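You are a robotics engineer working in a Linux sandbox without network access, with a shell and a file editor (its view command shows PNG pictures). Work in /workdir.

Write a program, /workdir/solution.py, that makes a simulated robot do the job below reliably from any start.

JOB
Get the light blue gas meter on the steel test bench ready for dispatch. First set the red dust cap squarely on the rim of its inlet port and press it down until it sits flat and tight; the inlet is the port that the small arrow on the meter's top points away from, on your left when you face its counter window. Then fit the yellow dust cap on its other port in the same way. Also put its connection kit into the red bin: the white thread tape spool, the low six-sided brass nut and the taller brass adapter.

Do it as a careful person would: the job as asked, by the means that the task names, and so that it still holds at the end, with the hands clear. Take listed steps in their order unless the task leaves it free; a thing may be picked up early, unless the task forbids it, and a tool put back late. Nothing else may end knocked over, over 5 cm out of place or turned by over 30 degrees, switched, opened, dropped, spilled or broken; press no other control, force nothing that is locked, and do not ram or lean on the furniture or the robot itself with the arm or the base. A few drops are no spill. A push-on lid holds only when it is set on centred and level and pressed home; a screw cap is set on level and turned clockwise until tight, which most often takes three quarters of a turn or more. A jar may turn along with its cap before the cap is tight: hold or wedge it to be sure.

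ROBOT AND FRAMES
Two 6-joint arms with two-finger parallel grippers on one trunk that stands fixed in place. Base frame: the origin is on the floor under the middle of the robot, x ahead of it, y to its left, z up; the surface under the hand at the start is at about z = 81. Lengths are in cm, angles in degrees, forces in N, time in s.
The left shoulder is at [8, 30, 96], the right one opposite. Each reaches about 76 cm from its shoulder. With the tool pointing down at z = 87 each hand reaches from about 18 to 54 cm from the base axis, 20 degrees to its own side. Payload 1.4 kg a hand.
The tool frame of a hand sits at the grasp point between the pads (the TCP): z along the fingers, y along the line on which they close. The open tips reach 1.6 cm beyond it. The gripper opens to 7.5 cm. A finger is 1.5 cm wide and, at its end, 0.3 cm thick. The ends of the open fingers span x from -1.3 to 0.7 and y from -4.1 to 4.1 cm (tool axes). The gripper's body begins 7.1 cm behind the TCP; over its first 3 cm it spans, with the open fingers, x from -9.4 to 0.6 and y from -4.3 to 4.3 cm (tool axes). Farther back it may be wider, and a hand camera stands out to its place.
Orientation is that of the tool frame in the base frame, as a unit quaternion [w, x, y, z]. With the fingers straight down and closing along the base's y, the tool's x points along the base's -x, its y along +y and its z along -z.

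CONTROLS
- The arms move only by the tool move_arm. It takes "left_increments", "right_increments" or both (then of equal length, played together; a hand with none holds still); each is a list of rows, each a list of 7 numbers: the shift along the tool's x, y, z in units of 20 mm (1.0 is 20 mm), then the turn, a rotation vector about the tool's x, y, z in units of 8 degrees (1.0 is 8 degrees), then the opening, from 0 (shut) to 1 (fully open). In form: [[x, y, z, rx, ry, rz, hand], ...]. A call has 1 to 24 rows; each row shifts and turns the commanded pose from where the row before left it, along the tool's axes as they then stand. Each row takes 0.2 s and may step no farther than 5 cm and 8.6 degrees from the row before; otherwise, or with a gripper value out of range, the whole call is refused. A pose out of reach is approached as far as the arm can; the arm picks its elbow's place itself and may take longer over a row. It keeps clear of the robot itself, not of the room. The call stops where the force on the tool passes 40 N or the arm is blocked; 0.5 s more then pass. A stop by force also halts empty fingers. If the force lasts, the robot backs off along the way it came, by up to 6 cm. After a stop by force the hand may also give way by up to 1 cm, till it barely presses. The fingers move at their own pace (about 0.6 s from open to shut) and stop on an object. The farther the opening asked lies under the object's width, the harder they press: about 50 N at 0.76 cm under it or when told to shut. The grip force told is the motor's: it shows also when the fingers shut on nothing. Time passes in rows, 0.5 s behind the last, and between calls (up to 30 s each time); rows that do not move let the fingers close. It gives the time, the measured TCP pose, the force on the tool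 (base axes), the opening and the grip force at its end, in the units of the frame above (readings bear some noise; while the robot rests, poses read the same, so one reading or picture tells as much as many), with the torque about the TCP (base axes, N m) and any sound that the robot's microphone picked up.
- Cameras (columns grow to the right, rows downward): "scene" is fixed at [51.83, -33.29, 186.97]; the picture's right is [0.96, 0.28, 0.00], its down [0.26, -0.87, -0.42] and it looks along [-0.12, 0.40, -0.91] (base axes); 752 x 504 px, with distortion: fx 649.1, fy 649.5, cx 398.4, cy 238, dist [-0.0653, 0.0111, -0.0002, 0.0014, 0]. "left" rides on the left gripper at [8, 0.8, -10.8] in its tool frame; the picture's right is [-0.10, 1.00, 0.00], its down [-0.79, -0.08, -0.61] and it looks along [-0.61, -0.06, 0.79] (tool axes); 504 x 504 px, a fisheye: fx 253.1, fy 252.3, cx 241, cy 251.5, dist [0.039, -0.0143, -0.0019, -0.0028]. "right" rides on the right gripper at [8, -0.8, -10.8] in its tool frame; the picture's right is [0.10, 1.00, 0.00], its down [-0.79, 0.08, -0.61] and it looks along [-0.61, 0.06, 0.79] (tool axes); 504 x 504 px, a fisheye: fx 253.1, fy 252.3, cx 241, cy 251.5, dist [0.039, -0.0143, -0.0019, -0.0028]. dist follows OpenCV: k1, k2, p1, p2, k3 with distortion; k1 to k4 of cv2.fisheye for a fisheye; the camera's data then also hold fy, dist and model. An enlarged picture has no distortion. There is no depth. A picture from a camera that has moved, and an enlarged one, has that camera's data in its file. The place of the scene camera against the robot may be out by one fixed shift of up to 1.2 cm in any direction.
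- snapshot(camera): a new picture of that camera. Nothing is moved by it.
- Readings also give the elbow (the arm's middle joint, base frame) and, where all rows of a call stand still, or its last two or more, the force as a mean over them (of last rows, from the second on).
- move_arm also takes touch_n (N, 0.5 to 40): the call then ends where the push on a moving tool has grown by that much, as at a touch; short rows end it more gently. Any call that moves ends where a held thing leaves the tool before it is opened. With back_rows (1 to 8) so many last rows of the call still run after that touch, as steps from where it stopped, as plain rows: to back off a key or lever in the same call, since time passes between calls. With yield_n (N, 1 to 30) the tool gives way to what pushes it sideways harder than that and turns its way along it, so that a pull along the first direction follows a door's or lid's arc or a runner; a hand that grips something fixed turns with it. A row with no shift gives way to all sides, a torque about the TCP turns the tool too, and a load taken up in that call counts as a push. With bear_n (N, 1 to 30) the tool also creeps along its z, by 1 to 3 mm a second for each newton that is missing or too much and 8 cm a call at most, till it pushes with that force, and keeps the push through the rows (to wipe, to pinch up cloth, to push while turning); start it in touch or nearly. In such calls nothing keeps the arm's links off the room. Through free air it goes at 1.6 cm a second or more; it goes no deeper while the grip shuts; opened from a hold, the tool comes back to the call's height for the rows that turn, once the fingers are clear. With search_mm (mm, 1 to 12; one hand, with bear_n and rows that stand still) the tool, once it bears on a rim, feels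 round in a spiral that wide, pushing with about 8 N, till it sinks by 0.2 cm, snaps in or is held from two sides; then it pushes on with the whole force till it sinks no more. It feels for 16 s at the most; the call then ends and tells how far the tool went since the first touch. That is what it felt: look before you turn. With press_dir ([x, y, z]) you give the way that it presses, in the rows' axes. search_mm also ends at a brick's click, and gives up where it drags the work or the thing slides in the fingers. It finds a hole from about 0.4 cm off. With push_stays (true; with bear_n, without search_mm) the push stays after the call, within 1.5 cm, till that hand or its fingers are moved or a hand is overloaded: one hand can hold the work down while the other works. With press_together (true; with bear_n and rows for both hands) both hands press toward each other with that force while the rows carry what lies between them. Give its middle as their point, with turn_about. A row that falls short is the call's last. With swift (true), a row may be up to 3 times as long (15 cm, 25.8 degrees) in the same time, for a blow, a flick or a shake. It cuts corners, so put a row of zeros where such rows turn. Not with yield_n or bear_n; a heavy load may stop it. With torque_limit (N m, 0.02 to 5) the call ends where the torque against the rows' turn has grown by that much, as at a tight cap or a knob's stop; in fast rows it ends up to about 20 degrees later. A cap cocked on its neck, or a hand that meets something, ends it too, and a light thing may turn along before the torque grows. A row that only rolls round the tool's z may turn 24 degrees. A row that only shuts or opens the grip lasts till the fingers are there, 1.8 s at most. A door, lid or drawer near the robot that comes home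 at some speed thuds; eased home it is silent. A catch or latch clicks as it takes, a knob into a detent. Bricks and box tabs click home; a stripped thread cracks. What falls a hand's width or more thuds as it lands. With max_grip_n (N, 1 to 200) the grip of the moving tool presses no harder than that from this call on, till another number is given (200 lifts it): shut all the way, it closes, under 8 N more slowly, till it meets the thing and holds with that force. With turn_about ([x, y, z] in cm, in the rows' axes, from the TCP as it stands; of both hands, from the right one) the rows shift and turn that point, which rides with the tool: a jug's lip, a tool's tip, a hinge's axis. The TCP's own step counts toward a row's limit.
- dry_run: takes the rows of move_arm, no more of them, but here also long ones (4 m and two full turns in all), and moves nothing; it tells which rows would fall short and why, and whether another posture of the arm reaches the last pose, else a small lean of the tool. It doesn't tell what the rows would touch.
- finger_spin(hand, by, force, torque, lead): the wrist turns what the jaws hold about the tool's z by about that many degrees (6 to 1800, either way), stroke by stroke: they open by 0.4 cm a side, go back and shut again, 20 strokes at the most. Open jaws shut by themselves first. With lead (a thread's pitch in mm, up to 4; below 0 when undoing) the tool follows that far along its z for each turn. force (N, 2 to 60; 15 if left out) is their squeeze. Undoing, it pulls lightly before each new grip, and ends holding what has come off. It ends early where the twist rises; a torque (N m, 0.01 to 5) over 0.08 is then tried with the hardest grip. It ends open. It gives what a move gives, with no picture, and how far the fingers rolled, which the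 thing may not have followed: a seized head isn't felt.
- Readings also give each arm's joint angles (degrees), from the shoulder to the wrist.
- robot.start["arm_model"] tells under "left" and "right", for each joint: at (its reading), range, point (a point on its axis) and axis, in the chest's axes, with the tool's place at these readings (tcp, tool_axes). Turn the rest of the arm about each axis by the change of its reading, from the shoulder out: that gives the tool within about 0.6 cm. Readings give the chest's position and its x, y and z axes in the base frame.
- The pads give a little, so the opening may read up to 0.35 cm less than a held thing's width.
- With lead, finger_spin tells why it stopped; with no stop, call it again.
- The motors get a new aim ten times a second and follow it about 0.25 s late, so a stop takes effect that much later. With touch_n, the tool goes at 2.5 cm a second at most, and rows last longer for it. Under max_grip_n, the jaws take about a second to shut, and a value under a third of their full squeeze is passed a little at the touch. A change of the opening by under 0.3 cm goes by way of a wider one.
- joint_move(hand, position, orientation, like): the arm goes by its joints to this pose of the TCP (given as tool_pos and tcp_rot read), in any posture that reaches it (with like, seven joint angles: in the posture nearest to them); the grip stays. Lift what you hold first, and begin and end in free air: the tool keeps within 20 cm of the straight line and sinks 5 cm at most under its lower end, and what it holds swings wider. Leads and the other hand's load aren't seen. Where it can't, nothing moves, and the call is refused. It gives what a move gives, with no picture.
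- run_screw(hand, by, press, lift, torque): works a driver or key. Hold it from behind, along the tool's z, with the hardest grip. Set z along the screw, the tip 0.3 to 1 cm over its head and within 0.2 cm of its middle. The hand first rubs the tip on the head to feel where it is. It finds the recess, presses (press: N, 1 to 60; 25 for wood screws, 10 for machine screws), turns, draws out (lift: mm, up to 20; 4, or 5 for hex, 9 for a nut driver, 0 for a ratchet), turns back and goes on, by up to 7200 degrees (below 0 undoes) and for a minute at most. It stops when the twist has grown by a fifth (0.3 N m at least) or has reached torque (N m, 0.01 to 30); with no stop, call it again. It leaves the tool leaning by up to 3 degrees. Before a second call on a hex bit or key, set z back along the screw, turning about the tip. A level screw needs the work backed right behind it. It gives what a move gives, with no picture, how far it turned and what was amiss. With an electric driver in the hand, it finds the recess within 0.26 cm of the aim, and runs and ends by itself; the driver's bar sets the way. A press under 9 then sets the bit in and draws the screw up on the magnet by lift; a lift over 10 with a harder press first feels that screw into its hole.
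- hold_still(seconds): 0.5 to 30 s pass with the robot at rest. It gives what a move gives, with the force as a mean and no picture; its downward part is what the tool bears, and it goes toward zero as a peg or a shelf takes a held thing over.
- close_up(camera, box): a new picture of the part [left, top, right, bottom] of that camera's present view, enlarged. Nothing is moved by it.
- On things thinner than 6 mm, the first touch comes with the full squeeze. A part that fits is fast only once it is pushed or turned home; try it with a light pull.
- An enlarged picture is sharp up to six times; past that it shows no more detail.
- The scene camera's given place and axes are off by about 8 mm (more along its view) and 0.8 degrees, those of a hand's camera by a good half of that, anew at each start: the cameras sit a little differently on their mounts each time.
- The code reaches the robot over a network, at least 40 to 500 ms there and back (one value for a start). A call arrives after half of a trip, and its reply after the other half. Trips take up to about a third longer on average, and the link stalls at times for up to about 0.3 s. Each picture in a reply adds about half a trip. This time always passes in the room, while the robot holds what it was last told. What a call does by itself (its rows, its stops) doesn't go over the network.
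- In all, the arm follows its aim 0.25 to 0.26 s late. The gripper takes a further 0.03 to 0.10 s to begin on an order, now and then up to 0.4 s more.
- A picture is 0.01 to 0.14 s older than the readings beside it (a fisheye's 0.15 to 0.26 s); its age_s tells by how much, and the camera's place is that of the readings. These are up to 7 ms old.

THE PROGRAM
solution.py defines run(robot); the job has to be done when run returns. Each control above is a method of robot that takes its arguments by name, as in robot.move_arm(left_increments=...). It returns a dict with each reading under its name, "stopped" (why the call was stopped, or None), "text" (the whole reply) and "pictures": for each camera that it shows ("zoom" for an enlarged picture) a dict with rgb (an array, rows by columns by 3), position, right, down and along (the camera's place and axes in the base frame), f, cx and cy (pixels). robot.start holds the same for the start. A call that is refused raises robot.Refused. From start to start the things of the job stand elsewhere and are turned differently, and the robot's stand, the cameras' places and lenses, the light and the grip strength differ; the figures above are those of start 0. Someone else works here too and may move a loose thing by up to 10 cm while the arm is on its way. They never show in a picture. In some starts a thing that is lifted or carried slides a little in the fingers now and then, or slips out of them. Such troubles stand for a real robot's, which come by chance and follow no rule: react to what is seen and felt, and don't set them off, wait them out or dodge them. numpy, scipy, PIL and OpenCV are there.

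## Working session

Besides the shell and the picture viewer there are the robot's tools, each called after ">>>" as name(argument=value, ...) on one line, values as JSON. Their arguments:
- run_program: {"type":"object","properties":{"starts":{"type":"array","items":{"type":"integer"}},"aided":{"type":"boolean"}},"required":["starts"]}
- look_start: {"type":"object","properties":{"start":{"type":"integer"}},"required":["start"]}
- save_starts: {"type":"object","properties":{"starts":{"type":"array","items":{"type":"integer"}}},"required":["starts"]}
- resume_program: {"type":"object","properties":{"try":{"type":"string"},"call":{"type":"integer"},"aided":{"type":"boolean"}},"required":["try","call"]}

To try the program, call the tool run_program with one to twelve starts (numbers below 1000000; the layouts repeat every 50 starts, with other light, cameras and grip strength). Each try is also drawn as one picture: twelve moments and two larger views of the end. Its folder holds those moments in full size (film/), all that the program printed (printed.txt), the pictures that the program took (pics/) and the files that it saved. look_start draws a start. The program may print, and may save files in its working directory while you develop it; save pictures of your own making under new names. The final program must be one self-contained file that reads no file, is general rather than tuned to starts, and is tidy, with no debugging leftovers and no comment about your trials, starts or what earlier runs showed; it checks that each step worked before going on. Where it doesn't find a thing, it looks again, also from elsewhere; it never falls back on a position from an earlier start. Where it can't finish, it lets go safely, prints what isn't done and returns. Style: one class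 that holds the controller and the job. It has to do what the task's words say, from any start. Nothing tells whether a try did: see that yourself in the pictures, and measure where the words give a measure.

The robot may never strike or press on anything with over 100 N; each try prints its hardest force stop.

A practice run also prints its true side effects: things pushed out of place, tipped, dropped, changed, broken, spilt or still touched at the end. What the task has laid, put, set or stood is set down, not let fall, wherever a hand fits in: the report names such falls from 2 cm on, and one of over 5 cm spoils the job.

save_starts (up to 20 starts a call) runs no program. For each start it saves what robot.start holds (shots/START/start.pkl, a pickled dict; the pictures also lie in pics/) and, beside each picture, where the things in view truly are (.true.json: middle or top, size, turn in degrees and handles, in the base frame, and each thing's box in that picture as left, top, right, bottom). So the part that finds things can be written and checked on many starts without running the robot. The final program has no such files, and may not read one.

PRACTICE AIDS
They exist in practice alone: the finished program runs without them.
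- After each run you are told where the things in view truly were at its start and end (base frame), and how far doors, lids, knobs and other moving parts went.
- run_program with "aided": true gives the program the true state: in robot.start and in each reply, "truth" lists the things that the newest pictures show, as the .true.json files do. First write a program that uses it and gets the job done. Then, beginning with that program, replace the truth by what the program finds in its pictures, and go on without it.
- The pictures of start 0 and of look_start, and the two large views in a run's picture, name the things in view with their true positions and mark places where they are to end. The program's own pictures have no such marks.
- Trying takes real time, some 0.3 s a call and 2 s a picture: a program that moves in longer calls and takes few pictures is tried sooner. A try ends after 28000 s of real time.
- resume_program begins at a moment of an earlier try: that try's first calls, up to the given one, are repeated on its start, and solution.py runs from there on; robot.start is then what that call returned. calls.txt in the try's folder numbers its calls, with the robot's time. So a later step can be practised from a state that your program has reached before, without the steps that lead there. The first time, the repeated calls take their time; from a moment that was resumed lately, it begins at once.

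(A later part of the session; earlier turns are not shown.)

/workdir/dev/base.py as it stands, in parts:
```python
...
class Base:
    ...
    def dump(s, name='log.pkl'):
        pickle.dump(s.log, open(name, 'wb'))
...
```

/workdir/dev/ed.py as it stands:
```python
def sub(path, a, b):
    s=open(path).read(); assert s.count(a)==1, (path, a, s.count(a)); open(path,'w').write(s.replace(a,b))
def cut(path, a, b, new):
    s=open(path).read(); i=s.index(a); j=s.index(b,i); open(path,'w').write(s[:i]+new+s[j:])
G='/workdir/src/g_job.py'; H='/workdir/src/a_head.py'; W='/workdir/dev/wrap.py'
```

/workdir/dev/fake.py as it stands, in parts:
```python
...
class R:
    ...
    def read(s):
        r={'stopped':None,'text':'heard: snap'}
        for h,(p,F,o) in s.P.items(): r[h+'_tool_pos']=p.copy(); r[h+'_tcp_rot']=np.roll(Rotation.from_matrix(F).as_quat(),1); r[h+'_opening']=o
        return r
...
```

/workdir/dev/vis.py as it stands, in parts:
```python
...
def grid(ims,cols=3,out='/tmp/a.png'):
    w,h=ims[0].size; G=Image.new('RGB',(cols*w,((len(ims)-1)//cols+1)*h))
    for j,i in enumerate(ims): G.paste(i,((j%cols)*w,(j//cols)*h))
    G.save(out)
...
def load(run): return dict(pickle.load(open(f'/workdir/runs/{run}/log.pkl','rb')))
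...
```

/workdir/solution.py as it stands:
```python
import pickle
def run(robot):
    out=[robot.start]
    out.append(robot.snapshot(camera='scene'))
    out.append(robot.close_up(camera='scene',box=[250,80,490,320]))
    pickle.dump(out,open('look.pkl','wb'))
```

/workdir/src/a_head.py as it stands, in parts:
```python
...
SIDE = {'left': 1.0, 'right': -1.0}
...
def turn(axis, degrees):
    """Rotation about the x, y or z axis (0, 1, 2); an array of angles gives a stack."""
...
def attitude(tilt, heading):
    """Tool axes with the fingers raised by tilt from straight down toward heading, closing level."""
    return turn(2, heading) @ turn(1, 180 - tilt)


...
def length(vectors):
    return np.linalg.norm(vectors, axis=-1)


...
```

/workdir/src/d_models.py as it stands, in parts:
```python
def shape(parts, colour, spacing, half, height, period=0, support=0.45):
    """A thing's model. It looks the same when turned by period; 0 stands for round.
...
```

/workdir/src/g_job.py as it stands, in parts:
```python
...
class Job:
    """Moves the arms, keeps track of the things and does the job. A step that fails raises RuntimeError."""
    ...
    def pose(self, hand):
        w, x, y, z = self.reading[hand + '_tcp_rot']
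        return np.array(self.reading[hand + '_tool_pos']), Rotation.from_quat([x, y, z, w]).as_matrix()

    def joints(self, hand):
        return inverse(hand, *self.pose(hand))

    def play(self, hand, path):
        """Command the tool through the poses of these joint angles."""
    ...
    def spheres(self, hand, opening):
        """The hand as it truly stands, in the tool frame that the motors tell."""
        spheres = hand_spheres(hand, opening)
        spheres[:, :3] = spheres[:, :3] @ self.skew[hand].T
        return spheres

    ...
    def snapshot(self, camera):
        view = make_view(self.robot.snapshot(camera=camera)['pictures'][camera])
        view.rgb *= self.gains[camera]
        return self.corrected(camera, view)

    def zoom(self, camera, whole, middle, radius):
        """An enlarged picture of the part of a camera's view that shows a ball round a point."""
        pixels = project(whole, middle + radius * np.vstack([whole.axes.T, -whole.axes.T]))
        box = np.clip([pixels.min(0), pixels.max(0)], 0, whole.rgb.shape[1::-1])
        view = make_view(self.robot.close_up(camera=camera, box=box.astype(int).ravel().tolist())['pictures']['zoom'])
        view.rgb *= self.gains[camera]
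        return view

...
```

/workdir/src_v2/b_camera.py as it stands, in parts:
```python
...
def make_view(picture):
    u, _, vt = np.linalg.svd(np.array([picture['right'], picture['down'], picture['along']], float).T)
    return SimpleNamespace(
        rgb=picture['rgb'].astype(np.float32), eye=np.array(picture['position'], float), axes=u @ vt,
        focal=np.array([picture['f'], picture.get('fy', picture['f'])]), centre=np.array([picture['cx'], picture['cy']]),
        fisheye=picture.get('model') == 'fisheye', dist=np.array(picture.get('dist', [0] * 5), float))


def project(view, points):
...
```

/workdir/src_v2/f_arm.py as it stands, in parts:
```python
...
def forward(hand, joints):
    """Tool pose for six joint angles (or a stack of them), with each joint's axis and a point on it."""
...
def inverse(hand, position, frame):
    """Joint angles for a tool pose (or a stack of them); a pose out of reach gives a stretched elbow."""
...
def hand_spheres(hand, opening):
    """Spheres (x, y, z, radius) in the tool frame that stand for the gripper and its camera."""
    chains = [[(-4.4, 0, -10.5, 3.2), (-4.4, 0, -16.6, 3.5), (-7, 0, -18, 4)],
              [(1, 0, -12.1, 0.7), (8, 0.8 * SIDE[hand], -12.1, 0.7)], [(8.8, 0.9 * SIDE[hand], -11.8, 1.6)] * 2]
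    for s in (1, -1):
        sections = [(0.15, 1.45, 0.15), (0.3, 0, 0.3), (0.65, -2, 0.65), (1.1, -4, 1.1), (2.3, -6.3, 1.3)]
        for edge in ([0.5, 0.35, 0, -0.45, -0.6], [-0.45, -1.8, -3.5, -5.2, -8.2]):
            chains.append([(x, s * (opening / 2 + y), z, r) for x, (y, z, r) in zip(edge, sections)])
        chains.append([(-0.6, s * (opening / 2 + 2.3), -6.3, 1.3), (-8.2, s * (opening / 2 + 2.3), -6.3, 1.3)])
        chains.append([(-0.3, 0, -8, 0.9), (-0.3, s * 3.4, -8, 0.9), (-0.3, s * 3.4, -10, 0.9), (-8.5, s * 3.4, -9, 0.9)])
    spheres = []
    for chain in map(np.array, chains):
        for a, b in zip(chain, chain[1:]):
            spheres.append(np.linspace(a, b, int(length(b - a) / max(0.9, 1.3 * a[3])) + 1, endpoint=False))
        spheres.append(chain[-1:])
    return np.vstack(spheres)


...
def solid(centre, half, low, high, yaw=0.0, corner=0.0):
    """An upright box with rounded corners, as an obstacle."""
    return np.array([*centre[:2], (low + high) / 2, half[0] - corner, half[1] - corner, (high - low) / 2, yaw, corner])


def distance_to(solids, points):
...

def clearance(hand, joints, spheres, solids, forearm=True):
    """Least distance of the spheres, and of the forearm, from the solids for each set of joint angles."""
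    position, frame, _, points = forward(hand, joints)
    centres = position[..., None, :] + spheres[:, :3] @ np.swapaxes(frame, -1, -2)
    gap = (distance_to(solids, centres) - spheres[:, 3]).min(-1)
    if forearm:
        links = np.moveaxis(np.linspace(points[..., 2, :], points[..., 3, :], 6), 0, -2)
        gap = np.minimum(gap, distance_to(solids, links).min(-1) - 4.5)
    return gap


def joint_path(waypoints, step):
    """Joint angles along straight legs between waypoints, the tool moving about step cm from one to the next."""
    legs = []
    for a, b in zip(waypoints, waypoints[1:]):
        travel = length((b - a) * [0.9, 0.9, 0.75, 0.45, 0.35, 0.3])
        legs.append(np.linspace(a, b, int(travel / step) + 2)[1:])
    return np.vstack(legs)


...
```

View /tmp/a.png

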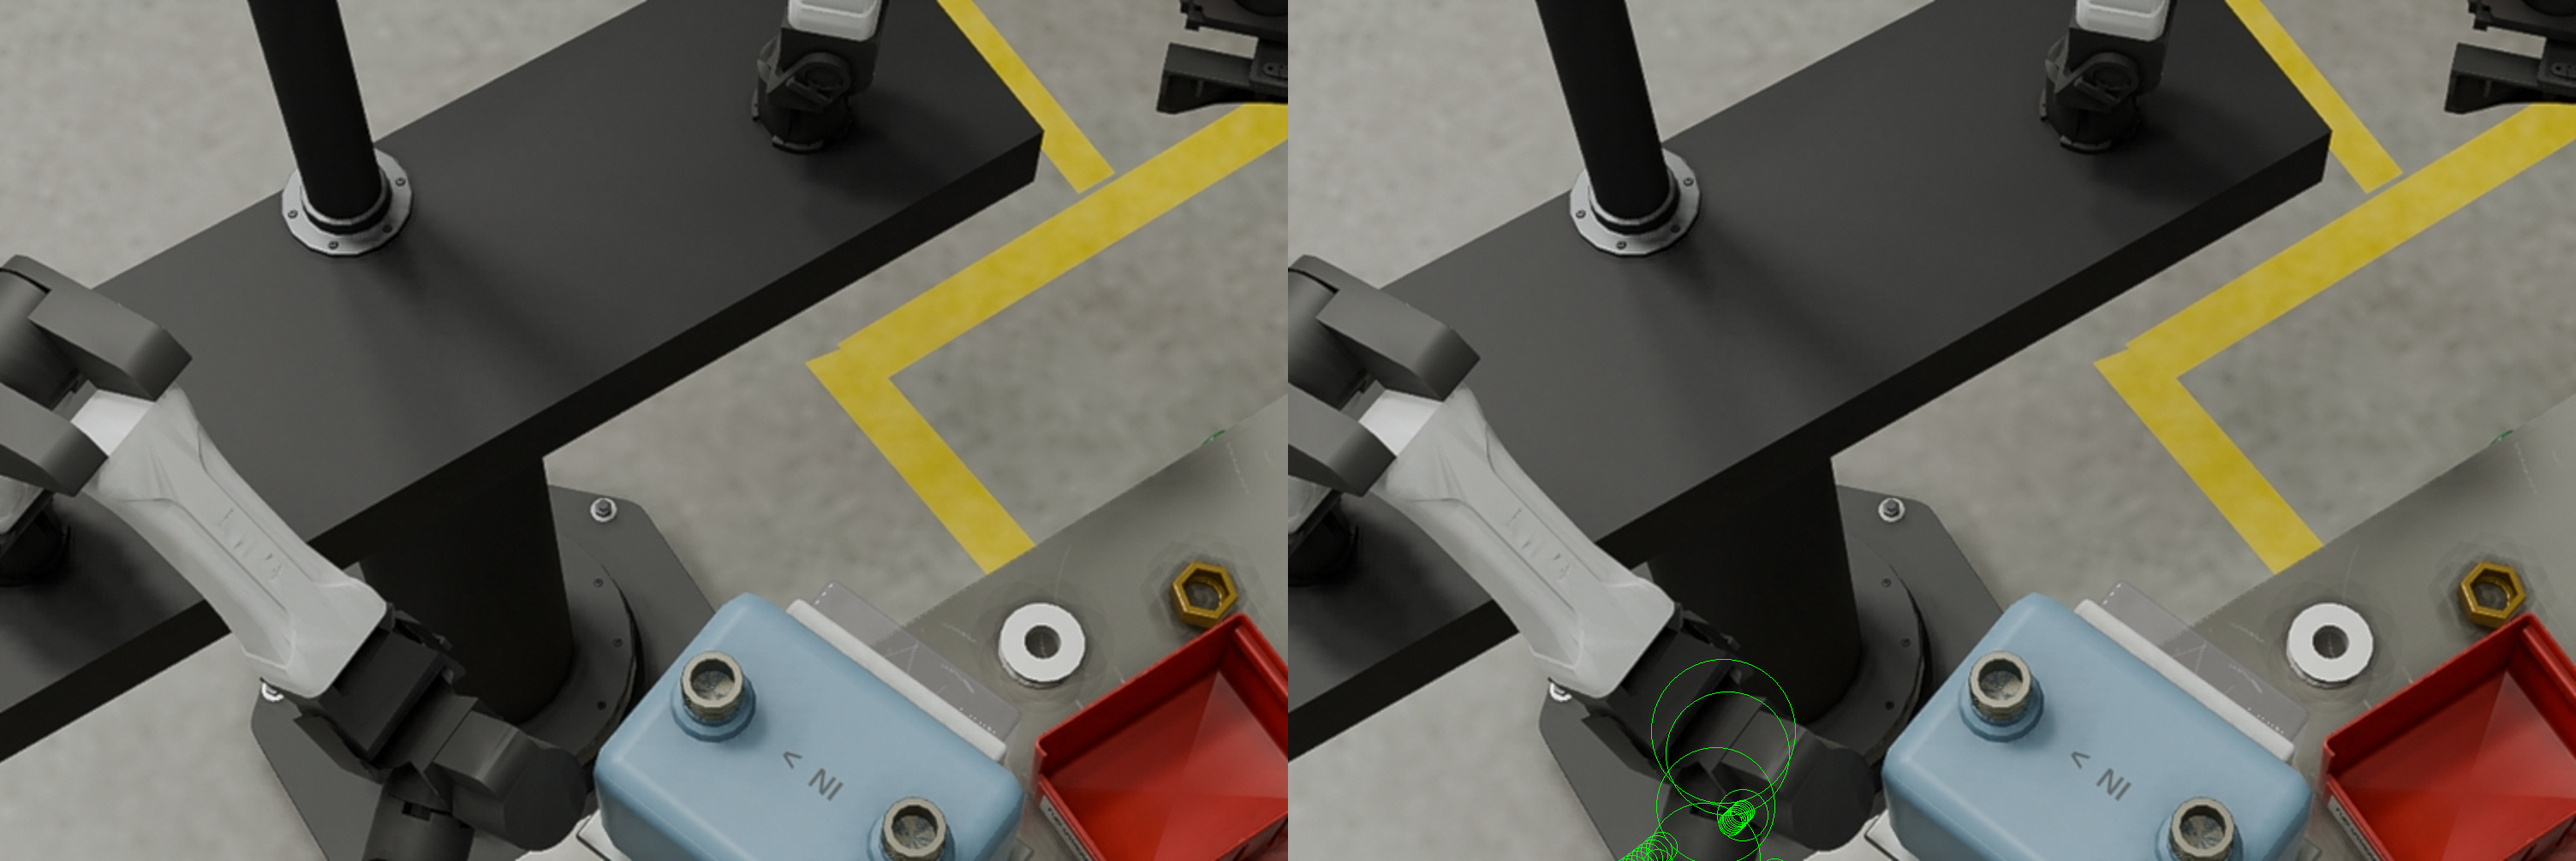

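```bash
cd /workdir; cat src/[a-g]_*.py > solution.py; cat >> solution.py <<'E'
import pickle
def run(robot):
    job=Job(robot); out=[]
    def look(hand):
        pos,fr,ax,pts=forward(hand,job.joints(hand))
        for cam,c,r in (('scene',pts[4],17),('left',pts[4],20)):
            try:
                whole=make_view(robot.snapshot(camera=cam)['pictures'][cam])
                v=job.zoom(cam,whole,c,r); v.rgb=np.clip(v.rgb,0,255).astype(np.uint8); out.append((cam,job.joints(hand),vars(v),job.reading[hand+'_opening']))
            except Exception as e: print(e)
    def go(hand,q): job.play(hand,joint_path([job.aim[hand],np.array(q,float),np.array(q,float)],2.3))
    go('left',inverse('left',np.array([30,18,112.]),attitude(30,-90)))
    for q in ([10,0,80,10,90,0],[10,0,80,10,150,0],[10,0,80,10,90,90],[10,0,80,70,90,0],[10,0,80,70,30,-60]):
        go('right',q); look('right')
    pickle.dump(out,open('look.pkl','wb'))
E
```

```text
(no output)
```

>>> run_program(starts=[15], aided=true)

```text
start 15: the program ran to its end; ended at 24 s after 26 calls; force stops 0; side effects: none; picture: runs/020_start15/film.png
truly, at the start (base frame, cm): gas meter middle [51.8, 0.8, 95.0], turned -158.0 degrees; thread tape middle [46.4, 22.0, 81.7], turned 93.0 degrees; flat-cell bin middle [59.0, 23.5, 85.0], turned 0.0 degrees; union nut middle [49.2, 32.9, 81.9], turned 15.0 degrees; brass adapter middle [53.6, 50.4, 83.0], turned -122.0 degrees; dust cap middle [46.0, -32.0, 81.8], turned -90.0 degrees; dust cap middle [48.0, -26.0, 81.8], turned -90.0 degrees; clamp button middle [39.6, 42.5, 76.7], slid to -0.0 (shut 0.0, open 0.4); flow nozzle middle [69.0, 27.5, 83.1], turned -70.0 degrees; jack knob middle [69.5, -23.0, 85.2], turned to 1079.3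 degrees (shut 0.0, open 1080.0); flow nozzle middle [69.5, 34.5, 83.1], turned -90.0 degrees; left flap latch middle [41.4, 36.8, 58.4], slid to 0.0 (shut 0.0, open 2.0); worn gasket middle [68.5, 17.5, 81.1], turned -90.0 degrees; blanking cap middle [70.0, -42.0, 81.3], turned -90.0 degrees; jack plate middle [82.0, -23.0, 89.7], slid to 2.4 (shut 0.0, open 2.4); clamp ram middle [79.0, 46.5, 94.5], slid to 0.0 (shut -0.1, open 3.4)
truly, at the end (base frame, cm): gas meter middle [51.8, 0.8, 95.0], turned -158.0 degrees; thread tape middle [46.4, 22.0, 81.7], turned 93.0 degrees; flat-cell bin middle [59.0, 23.5, 85.0], turned 0.0 degrees; union nut middle [49.2, 32.9, 81.9], turned 15.0 degrees; brass adapter middle [53.6, 50.4, 83.0], turned -122.0 degrees; clamp button middle [39.6, 42.5, 76.7], slid to -0.0 (shut 0.0, open 0.4); dust cap middle [48.0, -26.0, 81.8], turned -90.0 degrees; dust cap middle [46.0, -32.0, 81.8], turned -90.0 degrees; flow nozzle middle [69.0, 27.5, 83.1], turned -70.0 degrees; worn gasket middle [68.5, 17.5, 81.1], turned -90.0 degrees; flow nozzle middle [69.5, 34.5, 83.1], turned -90.0 degrees
truly, parts that move: clamp button slides from 0 (shut) to 4 (open) mm: -0 at the start, -0 to -0 on the way, -0 at the end; jack knob turns from 0 (shut) to 1080 (open) degrees: 1079.3 at the start, 1079.3 to 1079.3 on the way, 1079.3 at the end; left flap latch slides from 0 (shut) to 20 (open) mm: 0 at the start, 0 to 0 on the way, 0 at the end; jack plate slides from 0 (shut) to 24 (open) mm: 24 at the start, 24 to 24 on the way, 24 at the end; clamp ram slides from -1 (shut) to 34 (open) mm: 0 at the start, 0 to 0 on the way, 0 at the end; pipe sealing head slides from 0 (shut) to 9 (open) mm: 3.3 at the start, 3.3 to 3.3 on the way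, 3.3 at the end; pick-up arm turns from 0 (shut) to 75 (open) degrees: 0 at the start, 0 to 0 on the way, 0 at the end
```

```bash
cd /workdir; cat > /tmp/t.py <<'E'
exec(open('/workdir/dev/vis.py').read())
L=pickle.load(open('/workdir/runs/020_start15/look.pkl','rb'))
ims=[]
for cam,q,v,op in L:
    v=SimpleNamespace(**v); k=600/v.rgb.shape[0]
    im=Image.fromarray((255*(v.rgb/255.)**0.55).astype(np.uint8)).resize((int(v.rgb.shape[1]*k),600),Image.BICUBIC); d=ImageDraw.Draw(im)
    p,F,ax,pts=forward('right',q); a5=ax[4]*1.0
    sh=np.array([0.9,-0.3,0]) if cam=='scene' else 0
    def circ(c,r,col):
        c=c+sh; u=project(v,c)*k; R=r*v.focal[0]/length(c-v.eye)*k; d.ellipse([u[0]-R,u[1]-R,u[0]+R,u[1]+R],outline=col)
    for s in hand_spheres('right',op):
        if s[3]>1.5 or True: circ(p+F@s[:3],s[3],(0,255,0))
    for c in np.linspace(pts[2],pts[3],6): circ(c,4.5,(255,255,0))
    for t in range(0,13,2): circ(pts[4]-t*a5,0.2,(255,0,0))
    if cam!='scene': im=im.rotate(180)
    w=(im.size[0]-600)//2; ims.append(im.crop((w,0,w+600,600)))
print(len(ims))
grid(ims[:6],3); grid(ims[6:],2,'/tmp/b.png')
E
python /tmp/t.py
```

```text
10
```

View /tmp/a.png

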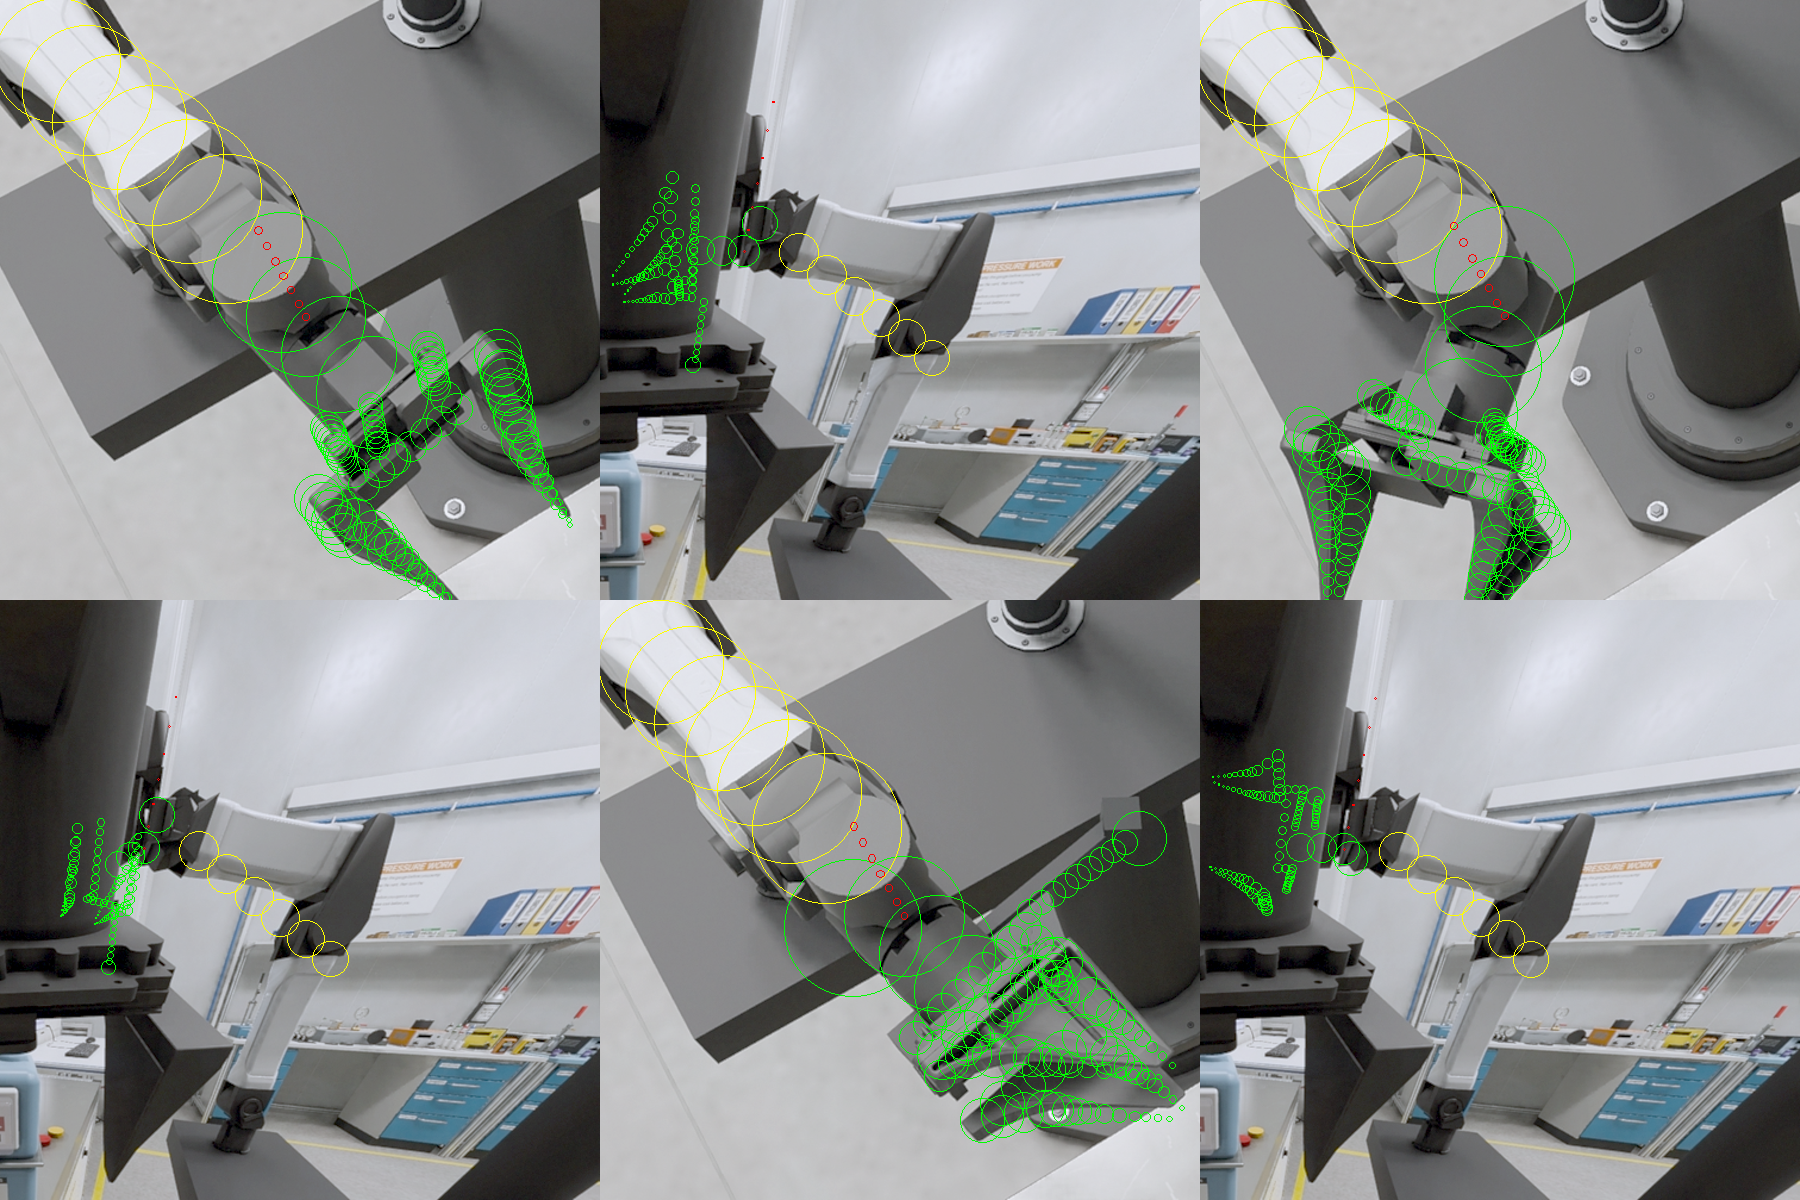

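View /tmp/b.png

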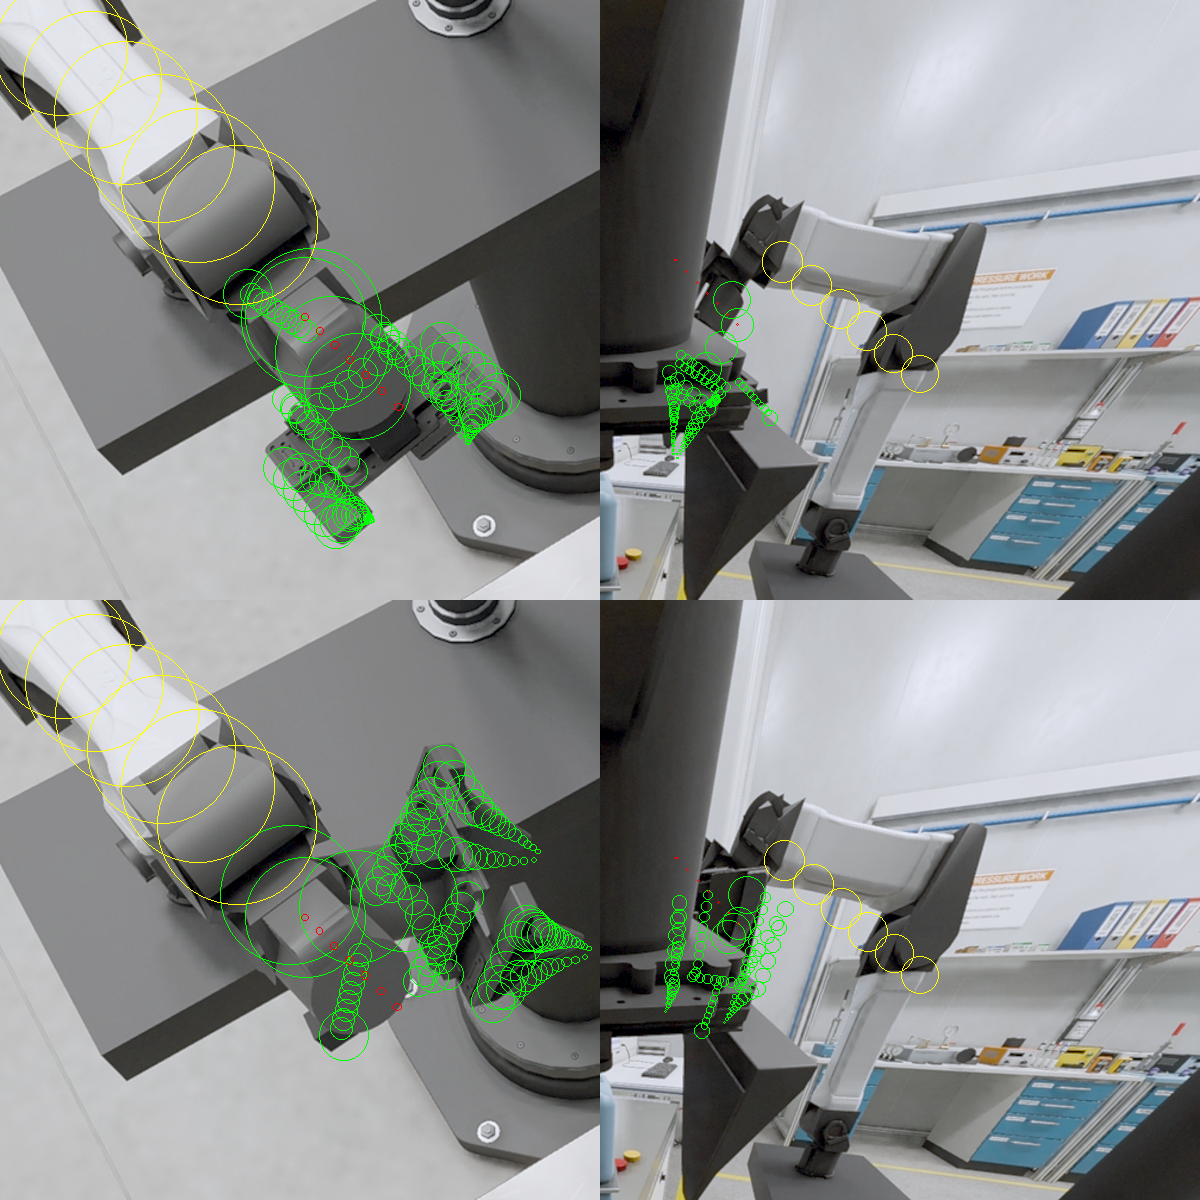

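```bash
cd /workdir; cat > /tmp/t.py <<'E'
exec(open('/workdir/dev/vis.py').read())
S=pickle.load(open('/workdir/runs/018_start15/servo.pkl','rb'))
for (c,yaw,nn) in (([51.8,0.8],-158,44),([51.8,0.9],-159,44),([51.6,1.1],-161,46),([51.8,1.3],-160,48),([51.8,1.3],-160,52),([51.8,1.3],-160,55)):
    at=np.r_[c,0]+turn(2,yaw)@[0,1.6,105.57]; z=at[2]
    sol=[solid(at,(10,7),81,z,yaw,1.5),solid(at,(10.7,7.7),z-15,z-12,yaw),solid(at+turn(2,yaw)@[0,-9,0],(7,2),z-11,z-2.2,yaw)]
    for n,h,a0,j0,p,j1,f,o,held in S:
        if n==nn:
            pos,fr,ax,pts=forward(h,j1)
            print(n,yaw,[(t,[float(distance_to([s],pts[4]-t*ax[4]).round(1)) for s in sol[:2]]) for t in (4,6,8,10)],pts[4]-10*ax[4])
E
python /tmp/t.py; sed -n 1,200p dev/fake.py
```

```text
44 -158 [(4, [4.300000190734863, 8.399999618530273]), (6, [2.799999952316284, 8.899999618530273]), (8, [1.600000023841858, 9.800000190734863]), (10, [1.0, 10.699999809265137])] [ 47.68 -11.27 104.27]
44 -159 [(4, [4.300000190734863, 8.300000190734863]), (6, [2.9000000953674316, 8.899999618530273]), (8, [1.7000000476837158, 9.800000190734863]), (10, [1.2999999523162842, 10.699999809265137])] [ 47.68 -11.27 104.27]
46 -161 [(4, [5.099999904632568, 8.0]), (6, [3.5, 8.399999618530273]), (8, [2.0999999046325684, 9.300000190734863]), (10, [0.8999999761581421, 10.399999618530273])] [ 45.7  -10.82 103.94]
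48 -160 [(4, [5.300000190734863, 6.599999904632568]), (6, [3.799999952316284, 6.800000190734863]), (8, [2.200000047683716, 7.5]), (10, [0.699999988079071, 8.600000381469727])] [ 44.98 -10.12 102.18]
52 -160 [(4, [5.400000095367432, 4.5]), (6, [3.799999952316284, 3.700000047683716]), (8, [2.200000047683716, 3.799999952316284]), (10, [0.800000011920929, 4.699999809265137])] [ 45.29 -10.34  98.3 ]
55 -160 [(4, [5.400000095367432, 8.5]), (6, [3.799999952316284, 9.0]), (8, [2.299999952316284, 9.800000190734863]), (10, [0.8999999761581421, 10.899999618530273])] [ 45.25 -10.49 104.49]
"""Offline planning test: perfect arm, perfect sight."""
import sys,glob,time,os,json,traceback
exec(''.join(open(f).read() for f in sorted(glob.glob('/workdir/src/[a-z]_*.py'))))
np.set_printoptions(suppress=True,linewidth=200,precision=1)
os.chdir('/workdir/dev'); sys.path.insert(0,'.')
from reach import layout
def world(i,seed=None):
    T=layout(i); W={}; caps=sorted([t for k,t in T.items() if 'dust' in k],key=lambda t:-t['centre'][0])
    red=np.array([*caps[0]['centre'][:2],81.]); W['red cap']=[red,0]; W['yellow cap']=[red-[2,6,0],0]
    for k,n in (('bin','flat-cell bin'),('tape','thread tape'),('nut','union nut'),('adapter','brass adapter')): W[k]=[np.array([*T[n]['centre'][:2],81.]),T[n]['yaw']]
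    m=T['gas meter']; W['meter']=[np.array([*m['centre'][:2],81.])+turn(2,m['yaw'])@[0,1.6,24.57],m['yaw']]
    edge=red[0]-8
    if seed is not None:
        g=np.random.default_rng(seed*100+i); c=W['meter'][0]-turn(2,m['yaw'])@[0,1.6,0]; y=g.uniform(-180,180); W['meter']=[c+turn(2,y)@[0,1.6,0],y]
        R={'meter':11,'bin':9}
        def ok(): return all(length((W[a][0]-W[b][0])[:2])>R.get(a,2.9)+R.get(b,2.9) for a in W for b in W if a<b and k in (a,b)) and edge+R.get(k,3)*.7<W[k][0][0]<edge+24
        k=g.choice(list(W)); o=W[k][0]
        for _ in range(50):
            a=g.uniform(0,6.3); W[k][0]=o+g.uniform(4,10)*np.array([np.cos(a),np.sin(a),0])
            if ok(): break
        else: W[k][0]=o
        print('  moved',k,W[k][0]-o,'meter yaw %.0f'%y)
    return W,edge
class R:
    class Refused(Exception): pass
    def __init__(s):
        s.P={h:[np.array([39.5,30*SIDE[h],89.]),attitude(0,0),7.5] for h in SIDE}; s.start=s.read(); s.start['pictures']={}; s.t=0
    def read(s):
        r={'stopped':None,'text':'heard: snap'}
        for h,(p,F,o) in s.P.items(): r[h+'_tool_pos']=p.copy(); r[h+'_tcp_rot']=np.roll(Rotation.from_matrix(F).as_quat(),1); r[h+'_opening']=o
        return r
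    def move_arm(s,**k):
        (h,rows),=k.items(); h=h.split('_')[0]; P=s.P[h]
        for r in np.array(rows):
            assert length(r[:3])*2<5 and length(r[3:6])*8<8.6, r
            P[0]=P[0]+P[1]@r[:3]*2; P[1]=P[1]@to_matrix(r[3:6]*8); P[2]=r[6]*7.5 or GRIP_WIDTH[s.job.target]; s.t+=.2
        return s.read()
FRICTION=FRICTION*0
class F(Job):
    def __init__(s,W,edge):
        r=R(); r.job=s; Job.__init__(s,r); s.W=W; s.E=edge; s.out=[]
        for h in SIDE: s.lenses[h]=SimpleNamespace(eye=np.array([8,.8*SIDE[h],-10.8]))
    def calibrate(s,h):
        for p,hd in ((CLEAR,0),(PARKED,45)): s.play(h,joint_path([s.aim[h],inverse(h,p*[1,SIDE[h],1],attitude(0,hd*SIDE[h]))],2.3))
    def snapshot(s,c): pass
    def confirm(s,n,c,reach=2): s.things[n]=SimpleNamespace(origin=s.W[n][0].copy(),yaw=s.W[n][1]); return True
    def scan(s,n,c,v): return s.confirm(n,c)
    def find_edge(s,h,n): s.edge=s.E
    def inspect_grip(s,h): pass
    def measure_port(s,*a): pass
    def pick(s,h,n,w): s.target=n; Job.pick(s,h,n,w); s.out.append(f"| {n[:3]} {h[0]} pick {s.last}")
    def let_go(s,h,g):
        n=s.held[h].name; Job.let_go(s,h,g); o=s.things[n].origin.copy(); b=s.W['bin']; l=(o-b[0])@turn(2,b[1])
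        s.out.append(f'put {s.last}'+(f' {l+[0,0,-.1]}' if n in KIT else ''))
        if n in KIT: o[2]=81.4+1.5*(n!='tape' and length((o-s.W['tape'][0])[:2])<2)
        elif o[2]<90: o[2]=81
        s.W[n]=[o,0]
    def best(s,h,r,what,inertia=0):
        p,Fr,w=Job.best(s,h,r,what,inertia); s.last=f"t{np.degrees(np.arccos(-Fr[2,2])):.0f}h{np.degrees(np.arctan2(-Fr[0,1],Fr[1,1])):.0f}={r.score.max():.1f}"; return p,Fr,w
if __name__=='__main__':
    seed=int(sys.argv[1]) or None
    for i in map(int,sys.argv[2:]):
        t=time.time(); j=F(*world(i,seed)); j.run(); print(i,f'{time.time()-t:.0f}s',*j.out,flush=True)
```

```bash
cd /workdir; cat > /tmp/e.py <<'E'
exec(open('/workdir/dev/ed.py').read())
A='/workdir/src/f_arm.py'
sub(A,"[(-4.4, 0, -10.5, 3.2), (-4.4, 0, -16.6, 3.5), (-7, 0, -18, 4)]","[(-4.4, 0, -10.5, 3.2), (-4.4, 0, -16.6, 3.7)]")
cut(A,"def clearance(","def joint_path",'''def clearance(hand, joints, spheres, solids):
    """Least distance of the spheres, the wrist's motor and the forearm from the solids for each set of joint angles."""
    position, frame, axes, points = forward(hand, joints)
    elbow, wrist, middle = np.moveaxis(points[..., 2:5, :], -2, 0)
    out = SIDE[hand] * axes[..., 4, :]
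    links = [*np.linspace(elbow, wrist, 6), middle + 3.5 * out, middle + 7 * out, (wrist + middle) / 2 + 4.5 * out]
    centres = np.concatenate([position[..., None, :] + spheres[:, :3] @ np.swapaxes(frame, -1, -2), np.stack(links, -2)], -2)
    return (distance_to(solids, centres) - np.r_[spheres[:, 3], [4.5] * 6, [3.6] * 3]).min(-1)


''')
E
python /tmp/e.py; cat src/[a-g]_*.py > solution.py; cat >> solution.py <<'E'
import pickle
def run(robot):
    job=Job(robot); out=[]; h='left'
    def note(tag): out.append((tag,job.aim[h].copy(),job.joints(h),np.delete(job.reading['left_joint angles'],2),job.pose(h)[0]))
    def go(q): job.play(h,joint_path([job.aim[h],np.array(q,float),np.array(q,float)],2.3))
    go([-60,10,90,30,90,0])
    for q in ([-80,55,58,20,90,0],[-80,25,125,-20,100,10],[-80,25,55,20,120,20]):
        go(q); note('go')
        for k in range(3): job.play(h,[job.aim[h]]); note('zero')
        for d in (1,)*7+(-1,)*10+(1,)*10:
            job.play(h,[job.aim[h]+d*np.array([.1,.25,.15,.15,.1,.1])]); note('step')
    pickle.dump(out,open('look.pkl','wb'))
E
```

```text
(no output)
```

>>> run_program(starts=[9], aided=true)

```text
start 9: the program ran to its end; ended at 100 s after 97 calls; force stops 0; side effects: none; picture: runs/021_start9/film.png
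truly, at the start (base frame, cm): gas meter middle [53.6, 2.7, 95.0], turned -106.0 degrees; thread tape middle [50.7, 20.2, 81.7], turned -171.0 degrees; flat-cell bin middle [63.1, 29.6, 85.0], turned 180.0 degrees; union nut middle [49.7, 32.6, 81.9], turned -63.0 degrees; brass adapter middle [57.0, 56.4, 83.0], turned -54.0 degrees; dust cap middle [51.0, -32.0, 81.8], turned -90.0 degrees; dust cap middle [53.0, -26.0, 81.8], turned -90.0 degrees; clamp button middle [44.6, 42.5, 76.7], slid to -0.0 (shut 0.0, open 0.4); left flap latch middle [46.4, 36.8, 58.4], slid to 0.0 (shut 0.0, open 2.0); flow nozzle middle [74.0, 28.9, 83.1], turned -70.0 degrees; flow nozzle middle [74.5, 35.9, 83.1], turned -90.0 degrees; jack knob middle [74.5, -23.0, 85.2], turned to 1079.3 degrees (shut 0.0, open 1080.0); worn gasket middle [73.5, 18.9, 81.1], turned -90.0 degrees; blanking cap middle [75.0, -42.0, 81.3], turned -90.0 degrees; pipe clamp middle [74.9, -51.2, 81.7], turned 110.0 degrees
truly, at the end (base frame, cm): gas meter middle [53.6, 2.7, 95.0], turned -106.0 degrees; thread tape middle [50.7, 20.2, 81.7], turned -171.0 degrees; flat-cell bin middle [63.1, 29.6, 85.0], turned 180.0 degrees; union nut middle [49.7, 32.6, 81.9], turned -63.0 degrees; brass adapter middle [57.0, 56.4, 83.0], turned -54.0 degrees; dust cap middle [51.0, -32.0, 81.8], turned -90.0 degrees; dust cap middle [53.0, -26.0, 81.8], turned -90.0 degrees; jack knob middle [74.5, -23.0, 85.2], turned to 1079.3 degrees (shut 0.0, open 1080.0); blanking cap middle [75.0, -42.0, 81.3], turned -90.0 degrees; pipe clamp middle [74.9, -51.2, 81.7], turned 110.0 degrees
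truly, parts that move: clamp button slides from 0 (shut) to 4 (open) mm: -0 at the start, -0 to -0 on the way, -0 at the end; left flap latch slides from 0 (shut) to 20 (open) mm: 0 at the start, 0 to 0 on the way, 0 at the end; jack knob turns from 0 (shut) to 1080 (open) degrees: 1079.3 at the start, 1079.3 to 1079.3 on the way, 1079.3 at the end
```

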